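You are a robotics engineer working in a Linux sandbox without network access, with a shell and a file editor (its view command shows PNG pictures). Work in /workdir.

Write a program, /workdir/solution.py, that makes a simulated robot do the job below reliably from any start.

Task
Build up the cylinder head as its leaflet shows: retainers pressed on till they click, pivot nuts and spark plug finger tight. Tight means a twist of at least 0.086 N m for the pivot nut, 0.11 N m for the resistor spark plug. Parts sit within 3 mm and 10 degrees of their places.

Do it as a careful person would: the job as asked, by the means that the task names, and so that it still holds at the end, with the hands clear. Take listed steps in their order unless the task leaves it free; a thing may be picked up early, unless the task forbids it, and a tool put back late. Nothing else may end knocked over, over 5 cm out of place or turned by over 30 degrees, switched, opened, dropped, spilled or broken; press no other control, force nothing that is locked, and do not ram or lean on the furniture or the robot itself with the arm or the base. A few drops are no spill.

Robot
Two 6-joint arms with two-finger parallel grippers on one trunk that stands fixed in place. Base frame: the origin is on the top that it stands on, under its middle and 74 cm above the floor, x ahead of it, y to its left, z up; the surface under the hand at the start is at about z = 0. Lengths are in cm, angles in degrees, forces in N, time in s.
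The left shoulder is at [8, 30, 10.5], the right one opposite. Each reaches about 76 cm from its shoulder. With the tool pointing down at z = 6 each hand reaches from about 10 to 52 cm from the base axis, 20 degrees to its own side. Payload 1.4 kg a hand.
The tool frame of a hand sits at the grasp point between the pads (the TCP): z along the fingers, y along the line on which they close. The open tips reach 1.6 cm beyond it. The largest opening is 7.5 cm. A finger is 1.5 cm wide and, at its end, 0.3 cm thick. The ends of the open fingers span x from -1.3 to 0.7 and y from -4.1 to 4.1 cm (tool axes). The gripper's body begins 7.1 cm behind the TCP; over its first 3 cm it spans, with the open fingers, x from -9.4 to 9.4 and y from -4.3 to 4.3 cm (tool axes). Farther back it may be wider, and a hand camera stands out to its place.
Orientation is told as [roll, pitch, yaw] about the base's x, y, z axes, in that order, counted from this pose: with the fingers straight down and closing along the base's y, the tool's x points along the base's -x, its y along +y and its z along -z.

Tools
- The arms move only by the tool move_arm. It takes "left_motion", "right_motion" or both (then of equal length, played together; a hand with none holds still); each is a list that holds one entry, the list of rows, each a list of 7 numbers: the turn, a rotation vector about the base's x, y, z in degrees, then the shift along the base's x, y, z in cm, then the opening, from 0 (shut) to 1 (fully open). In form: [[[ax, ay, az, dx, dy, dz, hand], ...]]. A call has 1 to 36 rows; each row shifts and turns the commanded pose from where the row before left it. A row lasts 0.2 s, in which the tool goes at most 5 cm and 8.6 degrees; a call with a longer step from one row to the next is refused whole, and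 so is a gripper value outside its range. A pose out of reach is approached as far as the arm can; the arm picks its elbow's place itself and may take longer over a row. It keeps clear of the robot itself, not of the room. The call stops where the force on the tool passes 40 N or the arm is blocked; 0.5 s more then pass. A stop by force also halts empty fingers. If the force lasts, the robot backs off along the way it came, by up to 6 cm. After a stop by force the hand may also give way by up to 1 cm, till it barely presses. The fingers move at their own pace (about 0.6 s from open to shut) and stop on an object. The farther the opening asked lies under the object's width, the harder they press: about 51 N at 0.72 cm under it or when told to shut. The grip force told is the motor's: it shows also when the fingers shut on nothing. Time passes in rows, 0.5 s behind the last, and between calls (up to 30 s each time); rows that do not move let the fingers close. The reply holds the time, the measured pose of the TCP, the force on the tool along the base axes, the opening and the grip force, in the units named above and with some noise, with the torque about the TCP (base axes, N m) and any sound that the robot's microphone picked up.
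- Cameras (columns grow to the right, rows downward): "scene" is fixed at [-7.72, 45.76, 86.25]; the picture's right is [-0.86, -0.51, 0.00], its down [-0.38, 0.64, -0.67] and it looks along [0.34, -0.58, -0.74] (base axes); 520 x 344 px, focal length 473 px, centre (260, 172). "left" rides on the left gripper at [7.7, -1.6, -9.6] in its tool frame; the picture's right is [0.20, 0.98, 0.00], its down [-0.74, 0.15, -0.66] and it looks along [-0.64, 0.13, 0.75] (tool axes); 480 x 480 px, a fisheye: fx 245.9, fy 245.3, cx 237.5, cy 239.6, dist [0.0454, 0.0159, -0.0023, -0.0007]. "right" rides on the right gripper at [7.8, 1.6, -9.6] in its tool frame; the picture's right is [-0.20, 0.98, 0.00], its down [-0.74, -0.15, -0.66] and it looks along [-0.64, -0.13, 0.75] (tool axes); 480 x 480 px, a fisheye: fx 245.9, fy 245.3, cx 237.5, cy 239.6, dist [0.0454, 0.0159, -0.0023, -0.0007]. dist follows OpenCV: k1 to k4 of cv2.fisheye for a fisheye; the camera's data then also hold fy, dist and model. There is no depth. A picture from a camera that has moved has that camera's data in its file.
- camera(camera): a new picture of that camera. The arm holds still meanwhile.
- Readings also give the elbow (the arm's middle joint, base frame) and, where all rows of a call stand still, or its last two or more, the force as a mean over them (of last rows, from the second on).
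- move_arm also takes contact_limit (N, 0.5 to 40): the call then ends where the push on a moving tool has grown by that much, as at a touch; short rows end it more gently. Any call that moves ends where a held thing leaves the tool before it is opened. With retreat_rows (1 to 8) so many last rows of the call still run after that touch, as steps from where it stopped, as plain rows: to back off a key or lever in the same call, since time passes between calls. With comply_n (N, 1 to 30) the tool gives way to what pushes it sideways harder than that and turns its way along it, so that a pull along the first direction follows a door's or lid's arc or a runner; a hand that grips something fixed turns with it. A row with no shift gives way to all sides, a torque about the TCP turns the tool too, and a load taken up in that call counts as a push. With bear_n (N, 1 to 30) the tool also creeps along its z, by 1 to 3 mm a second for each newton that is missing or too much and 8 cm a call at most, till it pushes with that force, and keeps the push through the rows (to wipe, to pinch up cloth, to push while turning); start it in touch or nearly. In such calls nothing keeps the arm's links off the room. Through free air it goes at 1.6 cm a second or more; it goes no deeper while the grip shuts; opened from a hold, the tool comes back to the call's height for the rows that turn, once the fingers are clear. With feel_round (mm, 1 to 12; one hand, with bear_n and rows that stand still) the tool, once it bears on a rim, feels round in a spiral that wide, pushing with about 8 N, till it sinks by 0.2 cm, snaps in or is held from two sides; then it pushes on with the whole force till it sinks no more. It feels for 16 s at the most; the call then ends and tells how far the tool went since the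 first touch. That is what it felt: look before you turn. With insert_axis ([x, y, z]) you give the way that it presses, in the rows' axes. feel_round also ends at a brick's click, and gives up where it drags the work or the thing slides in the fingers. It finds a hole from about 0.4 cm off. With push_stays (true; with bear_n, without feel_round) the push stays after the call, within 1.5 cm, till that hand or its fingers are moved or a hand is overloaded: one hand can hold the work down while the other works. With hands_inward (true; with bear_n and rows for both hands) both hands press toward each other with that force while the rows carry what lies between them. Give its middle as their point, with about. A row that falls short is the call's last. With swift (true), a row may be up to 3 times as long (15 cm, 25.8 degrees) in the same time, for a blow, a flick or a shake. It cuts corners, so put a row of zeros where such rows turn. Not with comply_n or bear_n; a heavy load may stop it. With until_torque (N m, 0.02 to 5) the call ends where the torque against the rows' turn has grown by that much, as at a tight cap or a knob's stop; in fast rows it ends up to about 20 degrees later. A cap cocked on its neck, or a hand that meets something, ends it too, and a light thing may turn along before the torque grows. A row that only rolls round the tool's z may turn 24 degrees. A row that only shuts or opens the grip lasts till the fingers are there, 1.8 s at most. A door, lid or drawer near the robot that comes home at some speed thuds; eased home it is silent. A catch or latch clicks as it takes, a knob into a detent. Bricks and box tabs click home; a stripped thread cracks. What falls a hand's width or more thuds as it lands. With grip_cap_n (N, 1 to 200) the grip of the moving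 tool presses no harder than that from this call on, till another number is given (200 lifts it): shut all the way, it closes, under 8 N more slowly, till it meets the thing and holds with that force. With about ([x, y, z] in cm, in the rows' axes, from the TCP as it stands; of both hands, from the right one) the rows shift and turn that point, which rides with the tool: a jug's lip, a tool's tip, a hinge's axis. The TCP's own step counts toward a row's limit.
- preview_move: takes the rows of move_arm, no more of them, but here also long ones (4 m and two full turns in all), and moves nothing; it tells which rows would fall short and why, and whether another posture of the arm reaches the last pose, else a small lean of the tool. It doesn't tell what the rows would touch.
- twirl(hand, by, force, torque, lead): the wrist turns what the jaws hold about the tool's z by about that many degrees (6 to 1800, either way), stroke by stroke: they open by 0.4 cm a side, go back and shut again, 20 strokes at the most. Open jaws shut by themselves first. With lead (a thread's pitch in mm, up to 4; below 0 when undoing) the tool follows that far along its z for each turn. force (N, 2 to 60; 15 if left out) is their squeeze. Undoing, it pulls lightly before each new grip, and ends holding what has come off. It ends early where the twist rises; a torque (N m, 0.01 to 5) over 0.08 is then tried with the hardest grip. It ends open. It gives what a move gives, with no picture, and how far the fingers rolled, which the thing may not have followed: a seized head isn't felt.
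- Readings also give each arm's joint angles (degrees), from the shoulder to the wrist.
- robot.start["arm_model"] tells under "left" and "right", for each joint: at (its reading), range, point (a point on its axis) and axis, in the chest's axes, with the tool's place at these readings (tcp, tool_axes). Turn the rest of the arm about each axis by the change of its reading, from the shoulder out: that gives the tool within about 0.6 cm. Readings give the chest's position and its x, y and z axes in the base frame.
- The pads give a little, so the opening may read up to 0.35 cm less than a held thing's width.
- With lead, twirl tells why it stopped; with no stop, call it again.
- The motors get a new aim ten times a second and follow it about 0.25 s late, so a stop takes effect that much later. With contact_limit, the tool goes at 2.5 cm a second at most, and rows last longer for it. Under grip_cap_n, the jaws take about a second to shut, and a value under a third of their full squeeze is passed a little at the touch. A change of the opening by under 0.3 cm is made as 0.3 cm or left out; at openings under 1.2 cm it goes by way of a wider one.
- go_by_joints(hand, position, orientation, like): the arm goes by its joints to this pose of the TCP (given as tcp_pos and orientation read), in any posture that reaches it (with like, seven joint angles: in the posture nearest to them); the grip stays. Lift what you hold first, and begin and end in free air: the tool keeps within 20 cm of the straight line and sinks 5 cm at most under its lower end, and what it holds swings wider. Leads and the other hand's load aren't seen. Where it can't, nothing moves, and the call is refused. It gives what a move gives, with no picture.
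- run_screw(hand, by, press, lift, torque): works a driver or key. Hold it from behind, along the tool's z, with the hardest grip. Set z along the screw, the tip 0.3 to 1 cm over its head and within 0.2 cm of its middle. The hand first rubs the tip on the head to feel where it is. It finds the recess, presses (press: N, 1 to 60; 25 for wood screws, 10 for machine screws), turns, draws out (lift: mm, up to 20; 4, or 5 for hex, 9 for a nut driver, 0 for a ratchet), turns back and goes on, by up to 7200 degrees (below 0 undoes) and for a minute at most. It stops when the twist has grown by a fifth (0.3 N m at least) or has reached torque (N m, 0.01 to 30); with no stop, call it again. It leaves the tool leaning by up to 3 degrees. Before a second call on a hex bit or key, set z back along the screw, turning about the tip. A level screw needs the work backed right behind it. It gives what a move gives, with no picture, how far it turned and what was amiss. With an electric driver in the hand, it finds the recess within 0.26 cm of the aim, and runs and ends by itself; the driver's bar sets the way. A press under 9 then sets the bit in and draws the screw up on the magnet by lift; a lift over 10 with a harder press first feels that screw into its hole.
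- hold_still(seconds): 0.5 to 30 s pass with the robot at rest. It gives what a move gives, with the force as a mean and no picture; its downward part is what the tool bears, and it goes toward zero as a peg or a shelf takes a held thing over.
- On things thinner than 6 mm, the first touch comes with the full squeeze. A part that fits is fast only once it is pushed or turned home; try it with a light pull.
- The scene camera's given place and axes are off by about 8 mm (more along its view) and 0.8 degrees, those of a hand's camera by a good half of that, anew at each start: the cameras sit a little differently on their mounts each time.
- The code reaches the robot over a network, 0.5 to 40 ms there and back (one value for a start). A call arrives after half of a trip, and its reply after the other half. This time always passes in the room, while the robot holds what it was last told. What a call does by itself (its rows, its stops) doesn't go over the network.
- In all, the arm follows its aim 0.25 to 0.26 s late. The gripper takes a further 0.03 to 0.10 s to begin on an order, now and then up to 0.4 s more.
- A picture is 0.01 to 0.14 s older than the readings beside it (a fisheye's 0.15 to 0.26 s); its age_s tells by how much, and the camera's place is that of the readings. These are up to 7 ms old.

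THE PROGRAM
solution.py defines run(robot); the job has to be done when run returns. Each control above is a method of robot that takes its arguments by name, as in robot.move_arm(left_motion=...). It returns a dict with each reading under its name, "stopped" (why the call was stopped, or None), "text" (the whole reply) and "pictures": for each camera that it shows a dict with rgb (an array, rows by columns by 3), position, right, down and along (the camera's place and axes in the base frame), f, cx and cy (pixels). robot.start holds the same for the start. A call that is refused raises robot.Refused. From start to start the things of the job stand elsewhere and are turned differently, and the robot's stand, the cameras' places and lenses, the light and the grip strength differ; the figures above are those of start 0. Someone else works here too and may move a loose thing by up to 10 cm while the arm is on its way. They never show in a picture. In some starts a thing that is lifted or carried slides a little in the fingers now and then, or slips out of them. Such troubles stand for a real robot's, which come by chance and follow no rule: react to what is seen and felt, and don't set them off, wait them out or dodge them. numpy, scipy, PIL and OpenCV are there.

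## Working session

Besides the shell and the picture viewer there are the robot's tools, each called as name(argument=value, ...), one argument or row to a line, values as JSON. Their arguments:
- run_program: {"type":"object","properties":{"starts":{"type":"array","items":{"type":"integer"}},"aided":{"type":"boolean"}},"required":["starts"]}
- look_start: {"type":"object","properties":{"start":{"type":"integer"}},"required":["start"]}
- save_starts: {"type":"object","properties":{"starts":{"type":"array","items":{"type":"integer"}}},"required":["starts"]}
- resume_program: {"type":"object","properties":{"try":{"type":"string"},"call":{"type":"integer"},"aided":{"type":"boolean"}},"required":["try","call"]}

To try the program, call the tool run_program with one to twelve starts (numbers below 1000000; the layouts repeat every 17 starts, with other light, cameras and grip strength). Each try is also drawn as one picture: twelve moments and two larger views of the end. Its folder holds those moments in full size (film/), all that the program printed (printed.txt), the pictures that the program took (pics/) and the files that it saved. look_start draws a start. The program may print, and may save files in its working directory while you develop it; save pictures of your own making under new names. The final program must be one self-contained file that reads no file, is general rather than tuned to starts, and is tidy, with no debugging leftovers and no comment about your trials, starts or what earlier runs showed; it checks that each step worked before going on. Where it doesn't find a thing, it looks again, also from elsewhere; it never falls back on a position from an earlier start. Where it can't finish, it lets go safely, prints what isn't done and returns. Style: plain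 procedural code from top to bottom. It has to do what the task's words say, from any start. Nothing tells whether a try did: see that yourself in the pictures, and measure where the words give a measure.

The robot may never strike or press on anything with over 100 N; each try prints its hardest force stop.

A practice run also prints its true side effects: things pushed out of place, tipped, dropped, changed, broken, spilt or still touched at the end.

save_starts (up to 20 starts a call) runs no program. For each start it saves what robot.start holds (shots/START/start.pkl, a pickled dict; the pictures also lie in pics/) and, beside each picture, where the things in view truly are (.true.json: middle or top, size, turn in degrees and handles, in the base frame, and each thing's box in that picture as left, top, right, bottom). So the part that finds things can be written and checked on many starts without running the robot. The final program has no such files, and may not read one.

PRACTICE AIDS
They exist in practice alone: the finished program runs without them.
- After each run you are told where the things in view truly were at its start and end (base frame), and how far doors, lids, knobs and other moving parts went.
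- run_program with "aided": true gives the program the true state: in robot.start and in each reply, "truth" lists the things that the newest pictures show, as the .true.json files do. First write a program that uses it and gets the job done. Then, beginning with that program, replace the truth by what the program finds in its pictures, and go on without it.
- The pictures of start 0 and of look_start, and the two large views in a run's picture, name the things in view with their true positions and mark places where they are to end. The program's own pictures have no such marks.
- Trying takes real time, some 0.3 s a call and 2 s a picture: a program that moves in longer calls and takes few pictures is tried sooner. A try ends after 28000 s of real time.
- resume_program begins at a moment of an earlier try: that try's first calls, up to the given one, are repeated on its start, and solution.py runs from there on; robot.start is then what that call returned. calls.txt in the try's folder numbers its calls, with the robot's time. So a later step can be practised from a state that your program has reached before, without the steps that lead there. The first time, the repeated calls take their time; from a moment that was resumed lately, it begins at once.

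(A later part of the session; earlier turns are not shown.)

```bash
cd /workdir && for s in 27 29 37; do echo "#### $s"; tac runs/030_start$s/log.txt | awk '/=== step/{print; exit} {print}' | tac | cut -c1-200 | head -64; done
```

```text
#### 27
=== step 11 plug (-7.2, 0) call 1060 t 2112.7 cpu 94
[1060] choose_move plug (-7.20,0) -> (13.03,right,279,[ 28.   -23.65   0.97]) at [25.46 -0.49  0.97] lean 25 tilt 0 w 2.17 
[1063]   see_on_table right plug 25 -> True 0.77 [25.34 -0.72  0.97] 
[1065]   see_on_table right plug 8 -> True 0.78 [25.49 -0.83  0.97] 
[1068]   feel_table right plug -> True 1.02 
[1069]   see_on_table right plug 5 -> True 0.75 [25.52 -0.81  1.13] 
[1077] pick right plug 279 -> True F [0.2, -0.5, -1.6] w 2.08 T[26.1, -0.7, 3.8] y-132.0 t95 z[2.0, 5.5] 
[1083]  see_on_table right plug 15 -> True 0.72 [ 28.31 -19.31   0.97] 
[1083] set_down right [ 28.   -23.65   0.97] -> True  
[1083] empty_hand right -> None  
[1083] choose_move plug (-7.20,0) -> (6.75,left,105,None) at [ 28.31 -19.31   0.97] lean 45 tilt 0 w 2.17 
[1087]   see_on_table left plug 25 -> True 0.58 [ 28.41 -19.34   0.97] 
[1089]   see_on_table left plug 8 -> True 0.56 [ 28.55 -19.23   0.97] 
[1091]   feel_table left plug -> True 0.84 
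[1092]   see_on_table left plug 5 -> True 0.52 [ 28.55 -18.79   1.19] 
[1096] pick left plug 105 -> True F [-0.5, 0.3, -1.6] w 2.08 T[28.8, -19.5, 3.7] y2.0 t90 z[2.3, 5.2] 
[1100]  watch left 2.17 -> True  
[1102]   locate left True -> [-7.33  0.2   9.44] tilt [-0.01  0.26] s 0.69 0.38 ih [-0.   -0.01  0.04  0.4 ] F [0.5, 1.0, -0.4] w 2.08 T[29.8, 6.2, 12.5] y-135.0 t4 z[8.8, 16.2] 
[1109]   locate left True -> [-7.04  0.18  9.14] tilt [ 0.08 -0.41] s 0.67 0.41 ih [0.07 0.01 0.01 0.15] F [0.1, 0.9, 1.4] w 2.08 T[30.1, 6.1, 12.2] y-134.0 t4 z[8.5, 15.9] 
[1112]   locate left True -> [-7.25  0.01  8.91] tilt [-0.02  0.19] s 0.68 0.37 ih [0.03 0.01 0.02 0.39] F [1.0, -0.8, 1.8] w 2.08 T[29.9, 6.0, 12.0] y-135.0 t3 z[8.3, 15.7] 
[1115]   locate left True -> [-7.21 -0.05  8.36] tilt [-0.32  0.84] s 0.71 0.40 ih [ 0.03  0.02  0.08 -0.44] F [-1.8, 0.8, 3.6] w 2.06 T[29.8, 6.0, 11.5] y-135.0 t0 z[7.8, 15.1] 
[1118]   locate left True -> [-7.2  -0.01  8.33] tilt [-0.54  0.05] s 0.70 0.40 ih [ 0.03  0.01  0.08 -1.32] F [-0.8, -1.8, 5.3] w 2.06 T[29.8, 6.0, 11.5] y-136.0 t0 z[7.8, 15.1] 
[1121]   locate left True -> [-7.17 -0.04  8.37] tilt [-0.81  0.63] s 0.71 0.40 ih [ 0.11  0.03  0.01 -0.98] F [-1.8, -1.5, 5.4] w 2.06 T[29.8, 6.0, 11.5] y-136.0 t0 z[7.8, 15.1] 
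[1121]  pass_gates left [-7.2  0.   7.8] True -> False  
[1124]   locate left True -> [-7.22 -0.09  9.51] tilt [0.   1.55] s 0.69 0.40 ih [ 0.1   0.03  0.   -0.47] F [0.5, 0.6, -1.3] w 2.06 T[29.8, 6.0, 12.6] y-136.0 t1 z[8.9, 16.3] 
[1130]   locate left True -> [-7.14  0.03  9.04] tilt [-1.07  0.4 ] s 0.71 0.36 ih [ 0.07 -0.02 -0.03  0.39] F [0.7, 0.3, 0.2] w 2.06 T[29.9, 6.0, 12.1] y-135.0 t1 z[8.5, 15.8] 
[1133]   locate left True -> [-7.21 -0.03  8.34] tilt [-0.42  0.6 ] s 0.70 0.40 ih [ 0.03  0.   -0.01 -1.12] F [-1.3, 0.3, 4.2] w 2.06 T[29.8, 6.0, 11.5] y-139.0 t0 z[7.8, 15.1] 
[1136]   locate left True -> [-7.24  0.01  8.31] tilt [-1.16  0.26] s 0.69 0.36 ih [ 0.   -0.05 -0.09 -1.71] F [-1.8, -1.9, 4.2] w 2.06 T[29.8, 6.0, 11.5] y-141.0 t0 z[7.8, 15.1] 
[1139]   locate left True -> [-7.23  0.02  8.33] tilt [-1.21  0.05] s 0.71 0.36 ih [ 0.05 -0.05 -0.2  -1.22] F [-1.3, -1.7, 3.1] w 2.03 T[29.8, 6.0, 11.5] y-146.0 t0 z[7.8, 15.1] 
[1139]  pass_gates left [-7.2  0.   7.8] True -> False  
[1142]   locate left True -> [-7.19  0.04  8.35] tilt [-1.66  0.02] s 0.71 0.36 ih [ 0.16 -0.06 -0.08  1.94] F [2.7, -1.2, -7.1] w 1.82 T[29.8, 6.0, 11.5] y-166.0 t0 z[7.8, 15.1] 
[1149]   locate left True -> [-7.23  0.04  8.36] tilt [-1.    0.21] s 0.66 0.38 ih [ 0.14 -0.07 -0.01  4.36] F [5.8, -0.8, -4.5] w 1.79 T[29.8, 6.0, 11.5] y-165.0 t0 z[7.8, 15.1] 
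[1156]   locate left True -> [-7.13  0.17  8.28] tilt [-1.51 -0.95] s 0.66 0.42 ih [ 0.13 -0.12  0.2   6.91] F [3.6, -0.7, -3.2] w 1.79 T[29.8, 6.0, 11.5] y-166.0 t0 z[7.8, 15.1] 
[1163]   locate left True -> [-6.93  0.19  8.42] tilt [-2.85 -0.74] s 0.72 0.55 ih [ 0.23 -0.11  0.42 10.77] F [7.6, 0.1, -6.9] w 1.79 T[29.8, 6.0, 11.5] y-165.0 t0 z[7.8, 15.1] 
[1166]    ! move_arm insert/align/settle ['stopped in row 5 (left hand): the held thing left the tool; the commanded pose is now the measured one']
[1169]   locate left True -> [-6.75  0.12  9.48] tilt [-5.15 -0.51] s 0.65 0.44 ih [ 0.03 -0.03  0.77 13.57] F [-5.5, -1.3, 9.4] w 1.07 T[29.8, 6.0, 11.4] y-174.0 t0 z[7.8, 15.1] 
[1169]  pass_gates left [-7.2  0.   7.8] True -> False  
[1170] insert left (-7.20,0) -> False  (5s)
[1171] empty_hand left -> None  
[1228]   travel left [-4.47 17.91 10.28] 7.50 -> False NO WAY (3s)
[1228]   travel left [-5.02 18.12  9.52] 7.50 -> False NO WAY (3s)
[1239]   travel left [47.51  7.43 12.11] 7.50 -> False NO WAY 
[1239]    travel left [21.43 48.38 24.  ] -> False NO WAY 
[1258]   travel left [-4.62 14.74 15.82] 7.50 -> False NO WAY (2s)
[1276]   travel left [-7.64 24.41  9.5 ] 7.50 -> False NO WAY 
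[1295] survey (plug) [28.26  6.39 13.53] -> None 
 (42s)
[1318]   travel left [-5.66 15.54  8.13] 7.50 -> False NO WAY (2s)
[1318]   travel left [-6.75 20.79  9.01] 7.50 -> False NO WAY (3s)
[1321]   travel left [43.44 -5.35 11.19] 7.50 -> False NO WAY 
[1392]   travel right [ 36.99 -11.11  13.58] 7.50 -> False NO WAY 
[1409]   travel left [-7.76 25.07  8.6 ] 7.50 -> False NO WAY (2s)
[1416] survey (plug) [36.29  6.74  0.  ] -> None 
 (38s)
[1416] empty_hand left -> None  
[1416] empty_hand right -> None  
Not done: spark plug
END calls 1417 pics 419 t 3040.9 cpu 182
#### 29
=== step 4 retainer (-2.5, 2.1) call 260 t 473.5 cpu 49
[260] choose_move retainer (-2.50,2.10) -> (4.88,right,444,None) at [23.66 -9.95  0.45] lean 20 tilt 0 w 2.2 
[263]   see_on_table right retainer 25 -> True 0.83 [23.54 -9.73  0.45] 
[265]   see_on_table right retainer 8 -> True 0.82 [23.64 -9.68  0.45] 
[269]   feel_table right retainer -> True 1.59 
[270]   see_on_table right retainer 5 -> True 0.80 [23.63 -9.74  0.55] 
[276] pick right retainer 444 -> True F [-0.3, 0.4, -1.1] w 2.07 T[23.3, -9.7, 4.1] y94.0 t0 z[3.6, 4.5] 
[278]  watch right 2.65 -> False  
[279]   locate right False -> [-2.28  1.81 13.76] tilt [1.75 0.29] s 0.75 0.82 ih [ 0.05 -0.    0.    1.72] F [-1.9, 0.0, -1.4] w 2.07 T[35.0, -12.2, 14.2] y108.0 t0 z[13.7, 14.6] 
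[284]   locate right False -> [-2.52  2.07 12.89] tilt [-0.96 -0.27] s 0.76 0.79 ih [ 0.06 -0.01  0.    0.7 ] F [1.3, 1.0, 1.2] w 2.07 T[34.7, -11.9, 13.3] y108.0 t2 z[12.8, 13.8] 
[286]   locate right False -> [-2.42  2.12 12.51] tilt [-2.3  -1.04] s 0.75 0.72 ih [ 0.07 -0.01  0.    0.39] F [0.5, 0.1, 6.2] w 2.07 T[34.8, -11.8, 13.0] y108.0 t2 z[12.4, 13.5] 
[288]   locate right False -> [-2.38  2.1  12.52] tilt [-1.61 -1.76] s 0.76 0.72 ih [ 0.06 -0.04  0.    1.14] F [-1.4, 0.3, 5.1] w 2.07 T[34.8, -11.8, 13.0] y109.0 t3 z[12.4, 13.5] 
[290]   locate right False -> [-1.95  2.06 12.46] tilt [ 2.32 -0.24] s 0.75 0.78 ih [ 0.02 -0.01  0.01  5.92] F [1.4, 0.7, 5.0] w 2.07 T[35.2, -11.9, 12.9] y109.0 t4 z[12.4, 13.4] 
[290]  pass_gates right [-2.5  2.1 11.2] False -> False  
[292]   locate right False -> [-1.92  2.08 13.82] tilt [4.09 0.46] s 0.75 0.76 ih [-0.01 -0.01  0.01  7.63] F [-1.6, -1.9, -1.4] w 2.07 T[35.3, -11.9, 14.2] y109.0 t4 z[13.7, 14.8] 
[296]   locate right False -> [-2.65  2.22 12.84] tilt [-0.65  0.18] s 0.75 0.80 ih [ 0.01 -0.05  0.01  6.82] F [1.1, 0.6, 0.7] w 2.07 T[34.5, -11.7, 13.3] y109.0 t0 z[12.8, 13.8] 
[301]   locate right False -> [-2.52  2.15 12.86] tilt [-0.45 -0.25] s 0.74 0.81 ih [ 0.03 -0.04  0.    6.76] F [1.0, 0.6, 1.1] w 2.07 T[34.7, -11.8, 13.3] y109.0 t0 z[12.9, 13.8] 
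[303]   locate right False -> [-2.42  2.21 12.49] tilt [-0.62 -0.65] s 0.75 0.72 ih [ 0.   -0.02  0.01  7.63] F [-0.8, 0.9, 6.8] w 2.07 T[34.7, -11.7, 12.9] y109.0 t1 z[12.5, 13.4] 
[305]   locate right False -> [-2.06  2.37 12.43] tilt [5.97 0.72] s 0.73 0.78 ih [ 0.    0.01  0.01 14.86] F [0.7, -0.1, 3.3] w 2.07 T[35.2, -11.6, 12.9] y110.0 t4 z[12.3, 13.4] 
[307]   locate right False -> [-1.72  2.04 12.22] tilt [8.65 1.78] s 0.72 0.74 ih [-0.01 -0.03  0.01 17.82] F [2.3, 0.4, 1.5] w 2.07 T[35.5, -11.9, 12.7] y111.0 t8 z[12.1, 13.3] 
[307]  pass_gates right [-2.5  2.1 11.2] False -> False  
[309]   locate right False -> [-1.81  2.14 13.92] tilt [10.02  2.36] s 0.73 0.73 ih [-0.04  0.01  0.01 19.6 ] F [-1.5, -0.2, -1.1] w 2.07 T[35.4, -11.8, 14.4] y111.0 t8 z[13.8, 15.0] 
[312]   locate right False -> [-2.67  2.2  12.75] tilt [-0.31 -0.29] s 0.70 0.74 ih [-0.02 -0.06  0.   18.7 ] F [-0.1, 1.2, 1.1] w 2.07 T[34.5, -11.7, 13.3] y111.0 t2 z[12.8, 13.8] 
[318]   locate right False -> [-2.48  1.97 12.63] tilt [-0.6  -0.16] s 0.70 0.72 ih [-0.03 -0.04  0.01 17.8 ] F [0.9, 1.0, -0.1] w 2.07 T[34.6, -12.0, 13.1] y111.0 t2 z[12.6, 13.6] 
[324]   locate right False -> [-2.54  2.08 12.92] tilt [-0.13 -0.1 ] s 0.69 0.76 ih [-0.02 -0.06  0.   17.89] F [1.0, 1.1, 0.8] w 2.07 T[34.6, -11.8, 13.4] y111.0 t1 z[12.9, 13.9] 
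[326]   locate right False -> [-2.49  2.07 12.3 ] tilt [2.85 0.4 ] s 0.68 0.73 ih [-0.05 -0.06  0.01 21.61] F [-2.0, -0.2, 5.4] w 2.07 T[34.6, -11.8, 12.8] y112.0 t3 z[12.3, 13.3] 
[328]   locate right False -> [-2.6   2.06 12.05] tilt [29.5   7.72] s 0.69 0.66 ih [-0.04 -0.05 -0.05 50.87] F [0.0, 0.2, 1.2] w 1.97 T[34.7, -11.8, 12.6] y126.0 t31 z[11.4, 13.7] 
[328]  pass_gates right [-2.5  2.1 11.2] False -> False  
[330]   locate right False -> [-2.3   2.21 13.96] tilt [26.14  6.78] s 0.72 0.79 ih [-0.12 -0.04 -0.06 47.12] F [-1.4, 0.0, -1.9] w 1.97 T[34.9, -11.7, 14.4] y126.0 t31 z[13.3, 15.5] 
[335]   locate right False -> [-2.44  2.25 12.75] tilt [-1.17  0.1 ] s 0.61 0.80 ih [-0.12 -0.05 -0.06 46.03] F [0.0, 0.3, 0.3] w 1.97 T[34.5, -11.7, 13.3] y128.0 t4 z[12.8, 13.8] 
[338]   locate right False -> [-2.62  2.16 12.82] tilt [ 0.37 -0.21] s 0.62 0.79 ih [-0.12 -0.03 -0.06 45.84] F [0.7, 0.1, 1.2] w 1.97 T[34.3, -11.8, 13.4] y128.0 t4 z[12.8, 13.9] 
[344]   locate right False -> [-2.64  2.18 12.92] tilt [0.42 0.04] s 0.62 0.79 ih [-0.12 -0.03 -0.06 46.28] F [-0.5, -0.3, 0.0] w 1.97 T[34.3, -11.8, 13.5] y128.0 t4 z[12.9, 14.0] 
[350]   locate right False -> [-2.39  1.97 11.67] tilt [3.52 1.17] s 0.64 0.78 ih [-0.04 -0.04 -0.05 50.67] F [-5.6, -1.4, 4.4] w 1.97 T[34.5, -11.9, 12.3] y128.0 t4 z[11.7, 12.8] 
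[352]   locate right False -> [-2.38  2.13 11.64] tilt [3.76 1.06] s 0.63 0.85 ih [-0.03 -0.05 -0.05 51.45] F [-7.3, -2.8, 6.0] w 1.97 T[34.5, -11.9, 12.2] y128.0 t3 z[11.7, 12.8] 
[354]   locate right False -> [-2.46  1.96 11.62] tilt [3.47 0.76] s 0.62 0.83 ih [-0.03 -0.05 -0.05 51.48] F [-8.1, -3.7, 4.6] w 1.97 T[34.5, -11.9, 12.2] y128.0 t3 z[11.7, 12.8] 
[356]   locate right False -> [-2.42  1.98 11.61] tilt [3.22 0.57] s 0.62 0.84 ih [-0.03 -0.05 -0.05 51.42] F [-9.1, -3.6, 4.4] w 1.97 T[34.5, -11.9, 12.2] y128.0 t3 z[11.7, 12.7] 
[356]  pass_gates right [-2.5  2.1 11.2] False -> False  
[358]   locate right False -> [-2.3   2.18 13.83] tilt [2.46 0.16] s 0.63 0.74 ih [-0.03 -0.05 -0.05 50.46] F [-1.1, 0.9, -1.5] w 1.97 T[34.7, -11.7, 14.4] y128.0 t3 z[13.9, 15.0] 
[362]   locate right False -> [-2.42  2.15 12.92] tilt [-4.41 -0.93] s 0.64 0.81 ih [-0.11 -0.04 -0.06 45.83] F [-1.1, 0.6, 1.6] w 1.97 T[34.5, -11.8, 13.4] y128.0 t3 z[12.9, 13.9] 
[365]   locate right False -> [-2.47  2.16 12.87] tilt [ 1.38 -0.11] s 0.60 0.81 ih [-0.12 -0.04 -0.06 46.66] F [0.3, 0.4, 1.9] w 1.97 T[34.5, -11.9, 13.4] y127.0 t5 z[12.9, 13.9] 
[367]   locate right False -> [-2.19  2.22 12.26] tilt [0.51 0.03] s 0.64 0.80 ih [-0.13 -0.03 -0.05 47.67] F [-6.7, -2.2, 6.6] w 1.97 T[34.6, -11.8, 12.8] y128.0 t5 z[12.2, 13.3] 
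[369]   locate right False -> [-2.27  2.18 11.82] tilt [5.5  1.24] s 0.64 0.79 ih [-0.2  -0.06 -0.05 52.38] F [-2.2, -1.5, 1.8] w 1.97 T[34.5, -11.9, 12.3] y128.0 t10 z[11.6, 13.0] 
[371]   locate right False -> [-2.26  2.16 11.83] tilt [5.28 1.23] s 0.65 0.79 ih [-0.2  -0.05 -0.05 52.27] F [-4.9, -2.4, 5.0] w 1.97 T[34.5, -11.9, 12.3] y128.0 t10 z[11.6, 13.0] 
[373]   locate right False -> [-2.38  2.01 11.48] tilt [2.12 0.33] s 0.62 0.75 ih [ 0.06 -0.06 -0.05 49.4 ] F [-9.1, -4.4, 5.7] w 1.97 T[34.5, -11.9, 12.2] y128.0 t8 z[11.6, 12.8] 
[373]  pass_gates right [-2.5  2.1 11.2] False -> True  
[376]  see_seated right retainer False -> ([ 0.14 -0.04 -0.08  0.23  0.92 -7.12],0.79) T[34.5, -11.9, 11.7] y126.0 t0 z[11.2, 12.1] 
[376] insert right (-2.50,2.10) -> True  (6s)
[387]  ! move_arm press ['stopped in row 4 (right hand): the arm was blocked (hand on something outside); the commanded pose is now the measured one']
[400]  ! move_arm press ['stopped in row 4 (right hand): the arm was blocked (hand on something outside); the commanded pose is now the measured one']
[413]  ! move_arm press ['stopped in row 4 (right hand): the arm was blocked; the commanded pose is now the measured one']
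[426]  ! move_arm press ['stopped in row 4 (right hand): the arm was blocked; the commanded pose is now the measured one']
[439]  ! move_arm press ['stopped in row 4 (right hand): the arm was blocked (hand on something outside); the commanded pose is now the measured one']
[452]  ! move_arm press ['stopped in row 4 (right hand): the arm was blocked (hand on something outside); the commanded pose is now the measured one']
[454] press right (-2.50,2.10) -> False  
[454] empty_hand left -> None  
[454] empty_hand right -> None  
Not done: spring retainer, push rod, push rod, rocker arm, rocker arm, pivot nut, pivot nut, spark plug
END calls 455 pics 140 t 826.8 cpu 57
#### 37
[41] find_head -> None [27.41 -9.59 -0.94] [array([ 54.16, -13.12])] T[54.2, -12.2, 13.3] y-97.0 t0 z[0.0, 26.5] (7s)
[41] empty_hand left -> None  
[41] empty_hand right -> None  
Not done: push rod guide, valve spring, valve spring, spring retainer, spring retainer, push rod, push rod, rocker arm, rocker arm, pivot nut, pivot nut, spark plug
END calls 42 pics 19 t 75.4 cpu 7
```

```bash
cd /workdir && for r in runs/030_start*; do echo "$r: $(grep -E '=== step|^END' $r/log.txt | sed -E 's/.*call(s)? ([0-9]+).*/\2/' | tr '\n' ' ') watchF $(grep -c 'watch.*False' $r/log.txt) of $(grep -c ' watch ' $r/log.txt); picks $(grep -c ' pick .*True' $r/log.txt)/$(grep -c '] pick ' $r/log.txt) noway $(grep -c 'NO WAY' $r/log.txt)"; done; cat runs/030_start*/log.txt | grep '\] *!' | sed -E 's/^\[[0-9]+\] *//; s/[0-9.]+/N/g' | cut -c1-190 | sort | uniq -c | sort -rn | head -30
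```

```text
runs/030_start27: 61 91 123 215 265 506 567 676 728 794 923 1060 1417  watchF 7 of 14; picks 16/18 noway 11
runs/030_start28: 49 100 127 155 192 262 302 331  watchF 7 of 7; picks 8/8 noway 3
runs/030_start29: 62 128 166 200 260 455  watchF 1 of 5; picks 6/6 noway 0
runs/030_start30: 178 207 232 401 560 682 708  watchF 7 of 7; picks 7/11 noway 16
runs/030_start31: 45 103 140 182 237 279 346 471  watchF 3 of 7; picks 8/8 noway 3
runs/030_start32: 42 104 146 184 225 278 315 362 429 503 621 736 850  watchF 3 of 12; picks 16/17 noway 0
runs/030_start33: 141 191 241 269 316 361 406 489 533 613 741 892 1059  watchF 8 of 13; picks 12/16 noway 9
runs/030_start34: 60 154 215 321 368 414 473 513 559 654 785 934 1025  watchF 8 of 12; picks 14/16 noway 0
runs/030_start35: 44 107 147 189 239 286 318 357 422 482 602 737 823  watchF 4 of 12; picks 16/16 noway 0
runs/030_start36: 50 117 142 174 211 251 276  watchF 5 of 6; picks 7/8 noway 4
runs/030_start37: 42  watchF 0 of 0; picks 0/0 noway 0
runs/030_start38: 56 121 294 789  watchF 1 of 2; picks 4/9 noway 23
     19 ! move_arm press ['heard: snap']
     17 ! move_arm tighten ['stopped in row N (left hand): the torque grew by the amount asked; the commanded pose is now the measured one']
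     12 ! move_arm tighten ['stopped in row N (right hand): the torque grew by the amount asked; the commanded pose is now the measured one']
      4 ! move_arm press ['stopped in row N (right hand): the arm was blocked (hand on something outside); the commanded pose is now the measured one']
      2 ! move_arm press ['stopped in row N (right hand): the arm was blocked; the commanded pose is now the measured one']
      1 ! move_arm survey/next_view/travel ["right hand out of reach, approached as far as the arm can: row N (row N: the arm can't take that pose from this posture; short by N cm and N degrees)"]
      1 ! move_arm survey/next_view/park/travel ["right hand out of reach, approached as far as the arm can: row N (row N: the arm would meet the robot's body; short by N cm and N degrees)"]
      1 ! move_arm survey/next_view/park/travel ["left hand out of reach, approached as far as the arm can: row N (row N: the arm would meet the robot's body; short by N cm and N degrees)"]
      1 ! move_arm press ['stopped in row N (left hand): the force on the tool passed its limit at N N (the readings are from after the stop); the commanded pose is now the measured one']
      1 ! move_arm pick/rise ['stopped in row N (right hand): the held thing left the tool; the commanded pose is now the measured one']
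      1 ! move_arm pick/reach_for/settle ['stopped in row N (right hand): the force on the tool passed its limit at N N (the readings are from after the stop); the commanded pose is now the measured
      1 ! move_arm insert/align/settle ['stopped in row N (left hand): the held thing left the tool; the commanded pose is now the measured one']
```

```bash
cd /workdir && cat src/c_see.py src/e_survey.py
```

```text
# ---------------------------------------------------------------- fitting shapes to the hand cameras' pictures

def to_pixels(view, points):
    radius = np.hypot(points[:, 0], points[:, 1]) + 1e-12
    angle = np.arctan2(radius, points[:, 2]).clip(0, 1.9)
    bent = angle * np.polyval([*view["dist"][::-1], 1], angle ** 2)
    return points[:, :2] * (bent / radius)[:, None] * [view["f"], view["fy"]] + [view["cx"], view["cy"]]


def to_rays(view, pixels):
    flat = (np.asarray(pixels, float) - [view["cx"], view["cy"]]) / [view["f"], view["fy"]]
    angle = bent = norm(flat, axis=1)
    for _ in range(8):
        angle = bent / np.polyval([*view["dist"][::-1], 1], angle ** 2)
    return np.c_[unit(flat) * np.sin(angle)[:, None], np.cos(angle)]


def in_picture(view, pixels):
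    return (pixels > 4).all(axis=1) & (pixels < 475).all(axis=1) & (norm(pixels - [view["cx"], view["cy"]], axis=1) < 272)


def crossed(form, eye, points, grow=-0.02, far=1.0):
    """Which of a shape's solids lie on the line of sight to each point."""
    near = form["planes"][:, :3] @ eye + form["planes"][:, 3] - grow
    fall = near - (points @ form["planes"][:, :3].T + form["planes"][:, 3] - grow)
    cut = near / np.where(abs(fall) < 1e-9, 1e-9, fall)
    enter = np.maximum.reduceat(np.where(fall > 0, cut, np.where(near > 0, np.inf, 0)), form["firsts"], axis=1)
    leave = np.minimum.reduceat(np.where(fall < 0, cut, far), form["firsts"], axis=1)
    return enter < np.minimum(leave, far)


def unhidden(points, screens):
    """Which points (camera's frame) no screen hides. A screen is a shape, its pose and a margin."""
    free, rays = np.ones(len(points), bool), unit(points)
    for form, pose, margin in screens:
        back, middle = inv(pose), carry(pose, [form["middle"]])[0]
        near = free & (norm(middle - rays * (rays @ middle).clip(0)[:, None], axis=1) < form["radius"] + 2 * abs(margin))
        if near.any():
            free[near] = ~crossed(form, back[:3, 3], carry(back, points[near]), margin).any(axis=1)
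    return free


def edge_points(view, form, pose, screens, gap):
    """Points along the edges that a shape shows at a pose in the camera's frame, gap pixels apart."""
    eye, (first, last) = inv(pose)[:3, 3], form["ends"].swapaxes(0, 1)
    facing = np.einsum("ekj,ej->ek", form["normals"], eye - first) > 0
    outline = facing[:, 0] != facing[:, 1]
    looks = np.where(outline, form["looks"][:, 0], np.where(facing[:, 0], form["looks"][:, 1], UNSEEN))
    edges = np.flatnonzero(looks)
    lengths = norm(to_pixels(view, carry(pose, first[edges])) - to_pixels(view, carry(pose, last[edges])), axis=1) / gap
    marks = np.r_[0, np.cumsum(lengths)]
    along = np.arange(0.5, marks[-1])
    which = np.searchsorted(marks, along) - 1
    edges = edges[which]
    points = first[edges] + ((along - marks[which]) / lengths[which])[:, None] * (last - first)[edges]
    pixels = to_pixels(view, carry(pose, points))
    keep = in_picture(view, pixels) & unhidden(carry(pose, points), [(form, pose, -0.02), *screens])
    edges, points, pixels = edges[keep], points[keep], pixels[keep]
    ways = unit(last - first)[edges]
    normals = unit(to_pixels(view, carry(pose, points + 0.01 * ways)) - pixels)[:, ::-1] * [-1, 1]
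    outward = np.where(form["owners"][edges, None] < 0, np.cross(ways, form["normals"][edges, 0]), form["normals"][edges].sum(axis=1))
    normals *= np.sign(((to_pixels(view, carry(pose, points + 0.01 * outward)) - pixels) * normals).sum(axis=1) + 1e-12)[:, None]
    behind = crossed(form, eye, carry(inv(pose), to_rays(view, pixels + 0.8 * normals)), 0, 1e3)
    keep = ~((behind & (form["outlines"] == looks[edges, None])).any(axis=1) & outline[edges] & (looks[edges] != ANY))
    return dict(points=points[keep], pixels=pixels[keep], normals=normals[keep], looks=looks[edges][keep])


def edge_strength(view, edge, reach):
    """How much the picture resembles each point's edge, every half pixel along its normal."""
    steps = np.arange(-reach - 1, reach + 1.01, 0.5)
    colour = 0
    for side in (-1, 0, 1):
        spots = (edge["pixels"] + side * edge["normals"][:, ::-1] * [1, -1])[:, None] + steps[:, None] * edge["normals"][:, None]
        colour = colour + cv2.remap(view["image"], spots.astype(np.float32), None, cv2.INTER_LINEAR, borderMode=cv2.BORDER_REPLICATE) / 3
    rise, level = colour[:, 3:-1] - colour[:, 1:-3], (colour[:, 4:] + colour[:, :-4]) / 2 + 15
    lighter = rise.mean(axis=2) / level.mean(axis=2)
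    bluer = rise[..., 2] / level[..., 2] - rise[..., 0] / level[..., 0]
    looks = edge["looks"][:, None]
    dark, grey = lighter.clip(0), 2 * (-bluer).clip(0)
    strengths = {DARK: dark, GREY: grey, STEEL: np.hypot(0.6 * dark, grey), BRASS: np.hypot(2 * bluer.clip(0), 0.5 * lighter),
                 WIRE: np.hypot((-rise[..., 2] / level[..., 2]).clip(0), grey)}
    return steps[2:-2], np.select([looks == look for look in strengths], list(strengths.values()), np.hypot(lighter, 2 * bluer))


def edge_peaks(steps, strength):
    before, middle, after = strength[:, :-2], strength[:, 1:-1], strength[:, 2:]
    peak = (middle > before) & (middle >= after) & (middle > 0.035)
    places = steps[1:-1] + 0.25 * (before - after) / np.where(peak, before - 2 * middle + after, -1)
    weights = np.where(peak, middle ** 2 / (middle ** 2 + 0.01), 0)
    best = np.argsort(-weights, axis=1)[:, :6]
    return np.take_along_axis(places, best, axis=1), np.take_along_axis(weights, best, axis=1)


def nearest_peak(places, weights, expected, blur):
    share = weights * np.exp(-0.5 * ((places - expected[:, None]) / blur) ** 2)
    total = share.sum(axis=1)
    return (share * places).sum(axis=1) / (total + 1e-9), total / (total + 0.15)


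def edge_slopes(view, pose, edge):
    """How the points move along their normals as the shape shifts and turns in its own frame."""
    seen = carry(pose, edge["points"])
    slopes = np.stack([((to_pixels(view, seen + 1e-3 * pose[:3, k]) - edge["pixels"]) * edge["normals"]).sum(axis=1)
                       for k in range(3)], axis=1) * 1e3
    return np.c_[slopes, np.radians(np.cross(edge["points"], slopes))]


def fit(view, form, pose, trust, screens=(), blurs=(4, 2, 1, 0.6), prior=None, gap=2.0, others=()):
    """Draws a shape (posed in the camera's frame) onto the picture's edges; trust weighs the prior pose.

    Others are further views, each with this camera's pose in its own frame and with its screens. Gives
    the pose, the share of its edges that were found, and the weight of what the pictures tell.
    """
    prior = pose if prior is None else prior
    for blur in blurs:
        found = []
        for picture, link, hiders in [(view, np.eye(4), screens), *others]:
            edge = edge_points(picture, form, link @ pose, hiders, gap)
            if len(edge["pixels"]) >= 8:
                found.append((*edge_peaks(*edge_strength(picture, edge, np.ceil(3 * blur + 1))), edge_slopes(picture, link @ pose, edge)))
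        if not found:
            return pose, 0.0, np.zeros((6, 6))
        *peaks, slopes = map(np.concatenate, zip(*found))
        home, step = to_step(inv(pose) @ prior), np.zeros(6)
        for _ in range(10):
            places, weights = nearest_peak(*peaks, slopes @ step, blur)
            weighted = slopes.T * weights / (4 * blur ** 2)
            step = np.linalg.solve(weighted @ slopes + trust, weighted @ places + trust @ home)
        pose = pose @ from_step(step)
    return pose, nearest_peak(*peaks, slopes @ step, 0.6)[1].mean(), weighted @ slopes


def best_shifts(view, form, pose, screens, reach, count):
    """The scores and poses to which sliding the shape across the picture, by up to reach pixels, fits it best."""
    edge = edge_points(view, form, pose, screens, 3)
    if len(edge["pixels"]) < 8:
        return []
    steps, strength = edge_strength(view, edge, int(reach * 1.5) + 2)
    strength = cv2.GaussianBlur((strength ** 2 / (strength ** 2 + 0.01)).astype(np.float32), (9, 1), 3)
    grid = np.arange(-reach, reach + 0.1, 1.5)
    shifts = np.stack(np.meshgrid(grid, grid), axis=-1).reshape(-1, 2)
    index = ((shifts @ edge["normals"].T - steps[0]) * 2).round().astype(int).clip(0, len(steps) - 1)
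    scores, middle, found = strength[np.arange(len(strength)), index].mean(axis=1), edge["pixels"].mean(axis=0), []
    for _ in range(count):
        shift = shifts[scores.argmax()]
        turn = np.degrees(np.cross(*to_rays(view, [middle, middle + shift])))
        found.append((scores.max(), from_step(np.r_[0, 0, 0, turn]) @ pose))
        scores[norm(shifts - shift, axis=1) < 6] = 0
    return found


def search(view, form, guesses, trust, screens, reach, blurs=(3, 2, 1, 0.6), count=3, gap=2.0):
    """The best fit of a shape within reach pixels of any of the guesses, as fit gives it."""
    starts = [(score, start, guess) for guess in guesses
              for score, start in (best_shifts(view, form, guess, screens, reach, count) if reach else [(0, guess)])]
    fits = [fit(view, form, start, trust, screens, blurs, guess, gap)
            for _, start, guess in sorted(starts, key=lambda start: -start[0])[:count]]
    return max(fits, key=lambda result: result[1], default=(guesses[0], 0.0, np.zeros((6, 6))))


def within(*spreads):
    """The trust in a pose that may be off by so much along and about its own axes."""
    return np.diag(np.array(spreads, float) ** -2.0)


def trust_in(pose, *spreads):
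    """The trust in a pose whose spreads are told along and about the axes of the frame that it is given in."""
    change = np.kron(np.eye(2), pose[:3, :3])
    change[:3, 3:] = np.radians(np.cross(pose[:3, 3], pose[:3, :3].T).T)
    return change.T @ within(*spreads) @ change


def view_of(hand, picture):
    other = other_than(hand)
    return dict(picture, hand=hand, image=picture["rgb"].astype(np.float32), joints=joints_now(hand), width=width_now(hand),
                other_joints=joints_now(other), other_width=width_now(other))


def look(hand):
    return view_of(hand, JOB["robot"].camera(camera=hand)["pictures"][hand])


def camera_of(view, state=None):
    return true_pose(view["hand"], view["joints"], state) @ ARM[view["hand"]]["mount"]


def find_mount(view):
    """Where the camera sits on its gripper, from a picture of the open fingers."""
    guess = inv(MOUNT[view["hand"]])
    trust = trust_in(guess, 0.4, 0.4, 0.4, 0.3, 0.3, 0.3)
    return inv(fit(view, hand_shape(round(view["width"], 1)), guess, trust, blurs=(10, 7, 4, 2, 1, 0.6))[0])


def add_thing(kind, **facts):
    THINGS.append(dict(facts, kind=kind, shape=SHAPES[kind]))
    return THINGS[-1]


def things_of(kind):
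    return [thing for thing in THINGS if thing["kind"] == kind]


def things_but(skip):
    return [thing for thing in THINGS if not any(thing is skipped for skipped in skip)]


def loose_things():
    return [thing for thing in THINGS if "merit" in thing and "on_head" not in thing]


def forget(thing):
    THINGS[:] = things_but([thing])


def middle_of(thing):
    return carry(place_of(thing), [thing["shape"]["middle"]])[0]


def place_of(thing):
    """A thing's pose in the room, or in the hand that holds it."""
    for hand in HANDS:
        if ARM[hand]["held"] is thing:
            return tool_now(hand) @ thing["in_hand"]
    return head_pose() @ thing["on_head"] if "on_head" in thing else thing["pose"]


def link_poses(hand, joints):
    shoulder = at(*ARM[hand]["base"]) @ rz(joints[0]) @ at(ARM[hand]["shoulder"][0], 0, ARM[hand]["shoulder"][1]) @ ry(joints[1])
    return shoulder, shoulder @ at(z=ARM[hand]["links"][0]) @ ry(joints[2])


def screens_in(view, skip=(), margin=0.1):
    """All that may hide something in a view."""
    hand, other, back = view["hand"], other_than(view["hand"]), inv(camera_of(view))
    links = (*link_poses(other, view["other_joints"]), link_poses(hand, view["joints"])[0])
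    return [(hand_shape(round(view["width"], 1)), inv(ARM[hand]["mount"]), 0.15 + margin / 4),
            (hand_shape(round(view["other_width"], 1)), back @ true_pose(other, view["other_joints"]), 0.1 + 1.5 * margin),
            *[(SHAPES["link"], back @ pose, margin) for pose in links],
            *[(thing["shape"], back @ place_of(thing), margin) for thing in things_but(skip)]]


def shown_share(view, form, pose, screens):
    """How much of a shape is in the picture and unhidden."""
    points = carry(pose, form["dots"])
    return (in_picture(view, to_pixels(view, points)) & unhidden(points, screens)).mean()


def learn_from(view, pose, told):
    """Calibrates the arm by the head's pose in its camera's frame."""
    weight = inv(inv(told + 1e-6 * np.eye(6)) + inv(within(0.08, 0.08, 0.08, 0.25, 0.25, 0.2)))
    calibrate(lambda state: to_step(inv(pose) @ inv(camera_of(view, state)) @ head_pose(state)), weight)


def see_head(view, reaches=(4, 12), learn=False):
    """Notes where the head is by this arm's reckoning, seeking it within so many pixels. False if the view doesn't show it."""
    screens, guess, fits = screens_in(view, things_of("head")), inv(camera_of(view)) @ head_pose(), []
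    for reach in reaches:
        if all(score < 0.6 for _, score, _ in fits):
            trust, blurs = trust_in(at(z=-10), *[0.035 * reach] * 3, *[0.12 * reach] * 3), (5, 3, 2, 1, 0.6)[2 * (reach < 10):]
            fits.append(search(view, SHAPES["head"], [guess], trust, screens, reach, blurs, gap=3))
    pose, score, told = max(fits, key=lambda result: result[1])
    if score > 0.55 and learn:
        learn_from(view, pose, told)
    ARM[view["hand"]]["head"] = camera_of(view) @ (pose if score > 0.45 else guess)
    return score > 0.55


# ---------------------------------------------------------------- looking round

def begin(robot):
    """Sets up the arms, with nothing known yet of their errors or of the room, and lifts them clear of it."""
    spreads = np.r_[np.tile([2.5] * 6 + [1.2] * 3 + [0.8] * 3 + [0.2] * 3 + [0.4] * 3, 2), 30, 30, 30]
    JOB.update(robot=robot, reply=robot.start, state=np.zeros(39), known=within(*spreads), floor=13, clicks=0, lost=[],
               random=np.random.default_rng(0))
    THINGS.clear()
    add_thing("mast", pose=at())
    for hand in HANDS:
        learn_arm(hand, robot.start)
        add_thing("shoulder", pose=at(*ARM[hand]["base"]))
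    for hand in HANDS:
        ARM[hand]["mount"] = find_mount(view_of(hand, robot.start["pictures"][hand]))
    for hand in HANDS:
        take_command(hand)
        slide(hand, at(z=7) @ tool_now(hand) @ ry(-12))
        park(hand)


def viewpoints(hand, target, nearest, farthest, count, leans=(-30, 40)):
    """Joints of postures from which the hand's camera has a point in free sight below the fingers."""
    uniform = JOB["random"].uniform
    turns = downward(uniform(-180, 180, count), uniform(*leans, count)) @ rx(uniform(-30, 30, count))
    rays = (turns @ ry(uniform(-27, -3, count)) @ rx(uniform(-18, 18, count)))[:, :3, 2]
    eyes = target - rays * uniform(nearest, farthest, (count, 1))
    joints = joints_for(hand, at(*eyes.T) @ turns @ at(*-MOUNT[hand][:3, 3]))
    joints = joints[leeway(hand, joints) > 4]
    return joints[height_at(hand, joints, FULL_OPENING) > max(JOB["floor"] + 1, 6)]


def view_from(hand, joints):
    """What a view from a posture would hold, but for its picture."""
    return dict(view_of(hand, JOB["robot"].start["pictures"][hand]), joints=joints, width=FULL_OPENING)


def look_out(hand):
    """Looks about from high up till it sees the head and the leaflet. Gives the view of the leaflet and its pose in it."""
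    head = leaflet = None
    for bearing, lean in ((30, 25), (25, 55), (55, 25), (5, 25), (45, 45), (0, 50), (75, 25), (-25, 25), (40, 35)):
        pose = at(*ARM[hand]["base"]) @ rz(-bearing if hand == "left" else bearing) @ at(26, 0, 20 + lean / 5) @ downward(0, lean)
        if (head is None or leaflet is None) and travel(hand, pose, FULL_OPENING):
            view = look(hand)
            if head is None and (head := spot_head(view)):
                if not things_of("head"):
                    seen = camera_of(view) @ head[0]
                    JOB["state"][36:] = *seen[:2, 3], to_step(seen)[5]
                    add_thing("head", on_head=at())
                learn_from(view, *head)
            if leaflet is None and (pose := spot_leaflet(view)) is not None:
                leaflet = view, pose
    return head, leaflet


def calibrate_arm(hand, count=7):
    """Looks at the head from postures that differ as much as they can. Gives the views that showed it."""
    room, postures = room_for(hand), viewpoints(hand, carry(head_pose(), [[-2, 0, DECK]])[0], 15, 30, 4000)
    chosen, views, apart = [], [], norm(postures - joints_now(hand), axis=1)
    while len(chosen) < count and apart.max(initial=0) > 0:
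        posture = postures[apart.argmax()]
        apart[apart.argmax()] = 0
        if gap_at(hand, posture, room, FULL_OPENING) > 2.9:
            chosen.append(posture)
            apart = np.minimum(apart, norm(postures - posture, axis=1))
    while chosen:
        posture = chosen.pop(np.argmin(norm(chosen - joints_now(hand), axis=1)))
        if travel(hand, true_pose(hand, posture), FULL_OPENING):
            view = look(hand)
            if see_head(view, (45,) if len(views) < 3 else (15, 45), learn=True):
                views.append(view)
    return views


def place_leaflet(view, pose, margin):
    """Notes the leaflet as seen in a view, nearer by a margin."""
    seen = camera_of(view) @ pose @ at(-9.6)
    THINGS[:] = things_but(things_of("leaflet"))
    add_thing("leaflet", pose=at(*seen[:2, 3]) @ rz(to_step(seen)[5]) @ at(9.6 - margin))


def find_head():
    """Finds the head and the leaflet and calibrates both arms. Gives the views taken, or None."""
    views = []
    for hand in HANDS:
        head, leaflet = look_out(hand)
        if head is None:
            return None
        if leaflet:
            place_leaflet(*leaflet, 3)
        own = calibrate_arm(hand)
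        if len(own) < 5:
            own += calibrate_arm(hand)
        if len(own) < 5:
            return None
        if leaflet:
            place_leaflet(*leaflet, 0.3)
        views += own
        park(hand)
    return views


def table_spots():
    """Points all over the part of the table that the hands reach."""
    spots = np.array([(x, y, 0.7) for x in np.arange(-2, 62, 1.5) for y in np.arange(-54, 55, 1.5)])
    free = np.min([norm(spots[:, :2] - ARM[hand]["base"], axis=1) for hand in HANDS], axis=0) < 56
    for thing in things_but(loose_things()):
        depths = carry(inv(place_of(thing)), spots) @ thing["shape"]["planes"][:, :3].T + thing["shape"]["planes"][:, 3]
        free &= np.maximum.reduceat(depths, thing["shape"]["firsts"], axis=1).min(axis=1) > 0.8
    return spots[free]


def next_view(spots, interest):
    """Takes a picture of as many interesting spots as can be seen at once. Gives the views taken."""
    offers, rooms = [], {hand: room_for(hand, drops=()) for hand in HANDS}
    for target in spots[JOB["random"].choice(len(spots), 8, p=interest / interest.sum())]:
        for hand in HANDS:
            for posture in viewpoints(hand, target, max(JOB["floor"] + 10, 18), 32, 400)[:8]:
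                offers.append((sharpness(view_from(hand, posture), spots) ** 2 @ interest, hand, posture))
    for _, hand, posture in sorted(offers, key=lambda offer: -offer[0]):
        if gap_at(hand, posture, rooms[hand], FULL_OPENING) > 2.5:
            park(other_than(hand))
            if travel(hand, true_pose(hand, posture), FULL_OPENING):
                return [look(hand)]
    return []


def find_stand(views):
    """Finds the stand with its rods, in the views or in further ones that are added to them."""
    spots, found, new = table_spots(), [], list(views)
    interest = np.exp(-norm(spots - head_pose()[:3, 3], axis=1) / 15)
    for _ in range(25):
        for view in new:
            found.append(spot_stand(view))
            interest *= 0.3 ** sharpness(view, spots)
        score, pose = max(found, key=lambda result: result[0])
        if score > 0.7:
            add_thing("stand", pose=pose)
            for y in ROD_HOLES:
                add_thing("rod", pose=pose @ at(0, y, 0.4), hole=y, tried=[])
            JOB["floor"] = 3
            return True
        new = next_view(spots, interest)
        views += new
    return False


def survey(kinds, near, views=()):
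    """Looks over the table, beginning near a point, till all parts of these kinds are accounted for."""
    spots, metal = table_spots(), []
    seen, likely = np.zeros(len(spots)), np.exp(-norm(spots[:, :2] - near[:2], axis=1) / 12)
    for _ in range(45):
        for view in views:
            seen += sharpness(view, spots)
            metal += scan(view)
        sure = [thing for thing in loose_things()
                if thing["merit"] > 1.5 or seen[norm(spots - middle_of(thing), axis=1).argmin()] > 1 + 15 * (1.52 - thing["merit"])]
        doubtful = things_but(sure + things_but(loose_things()))
        if all(len([thing for thing in things_but(doubtful) if thing["kind"] == kind]) >= len(PARTS[kind]["places"]) for kind in kinds):
            break
        known = cKDTree(np.concatenate([carry(thing["pose"], thing["shape"]["dots"]) for thing in sure] + [[[999, 0, 0]]]))
        hints = [place for place in metal if known.query(place)[0] > 1.8] + [middle_of(thing) for thing in doubtful] + [[999, 0, 0]]
        views = next_view(spots, (likely + 5 * (cKDTree(hints).query(spots)[0] < 1.6)) * 0.25 ** seen)
```

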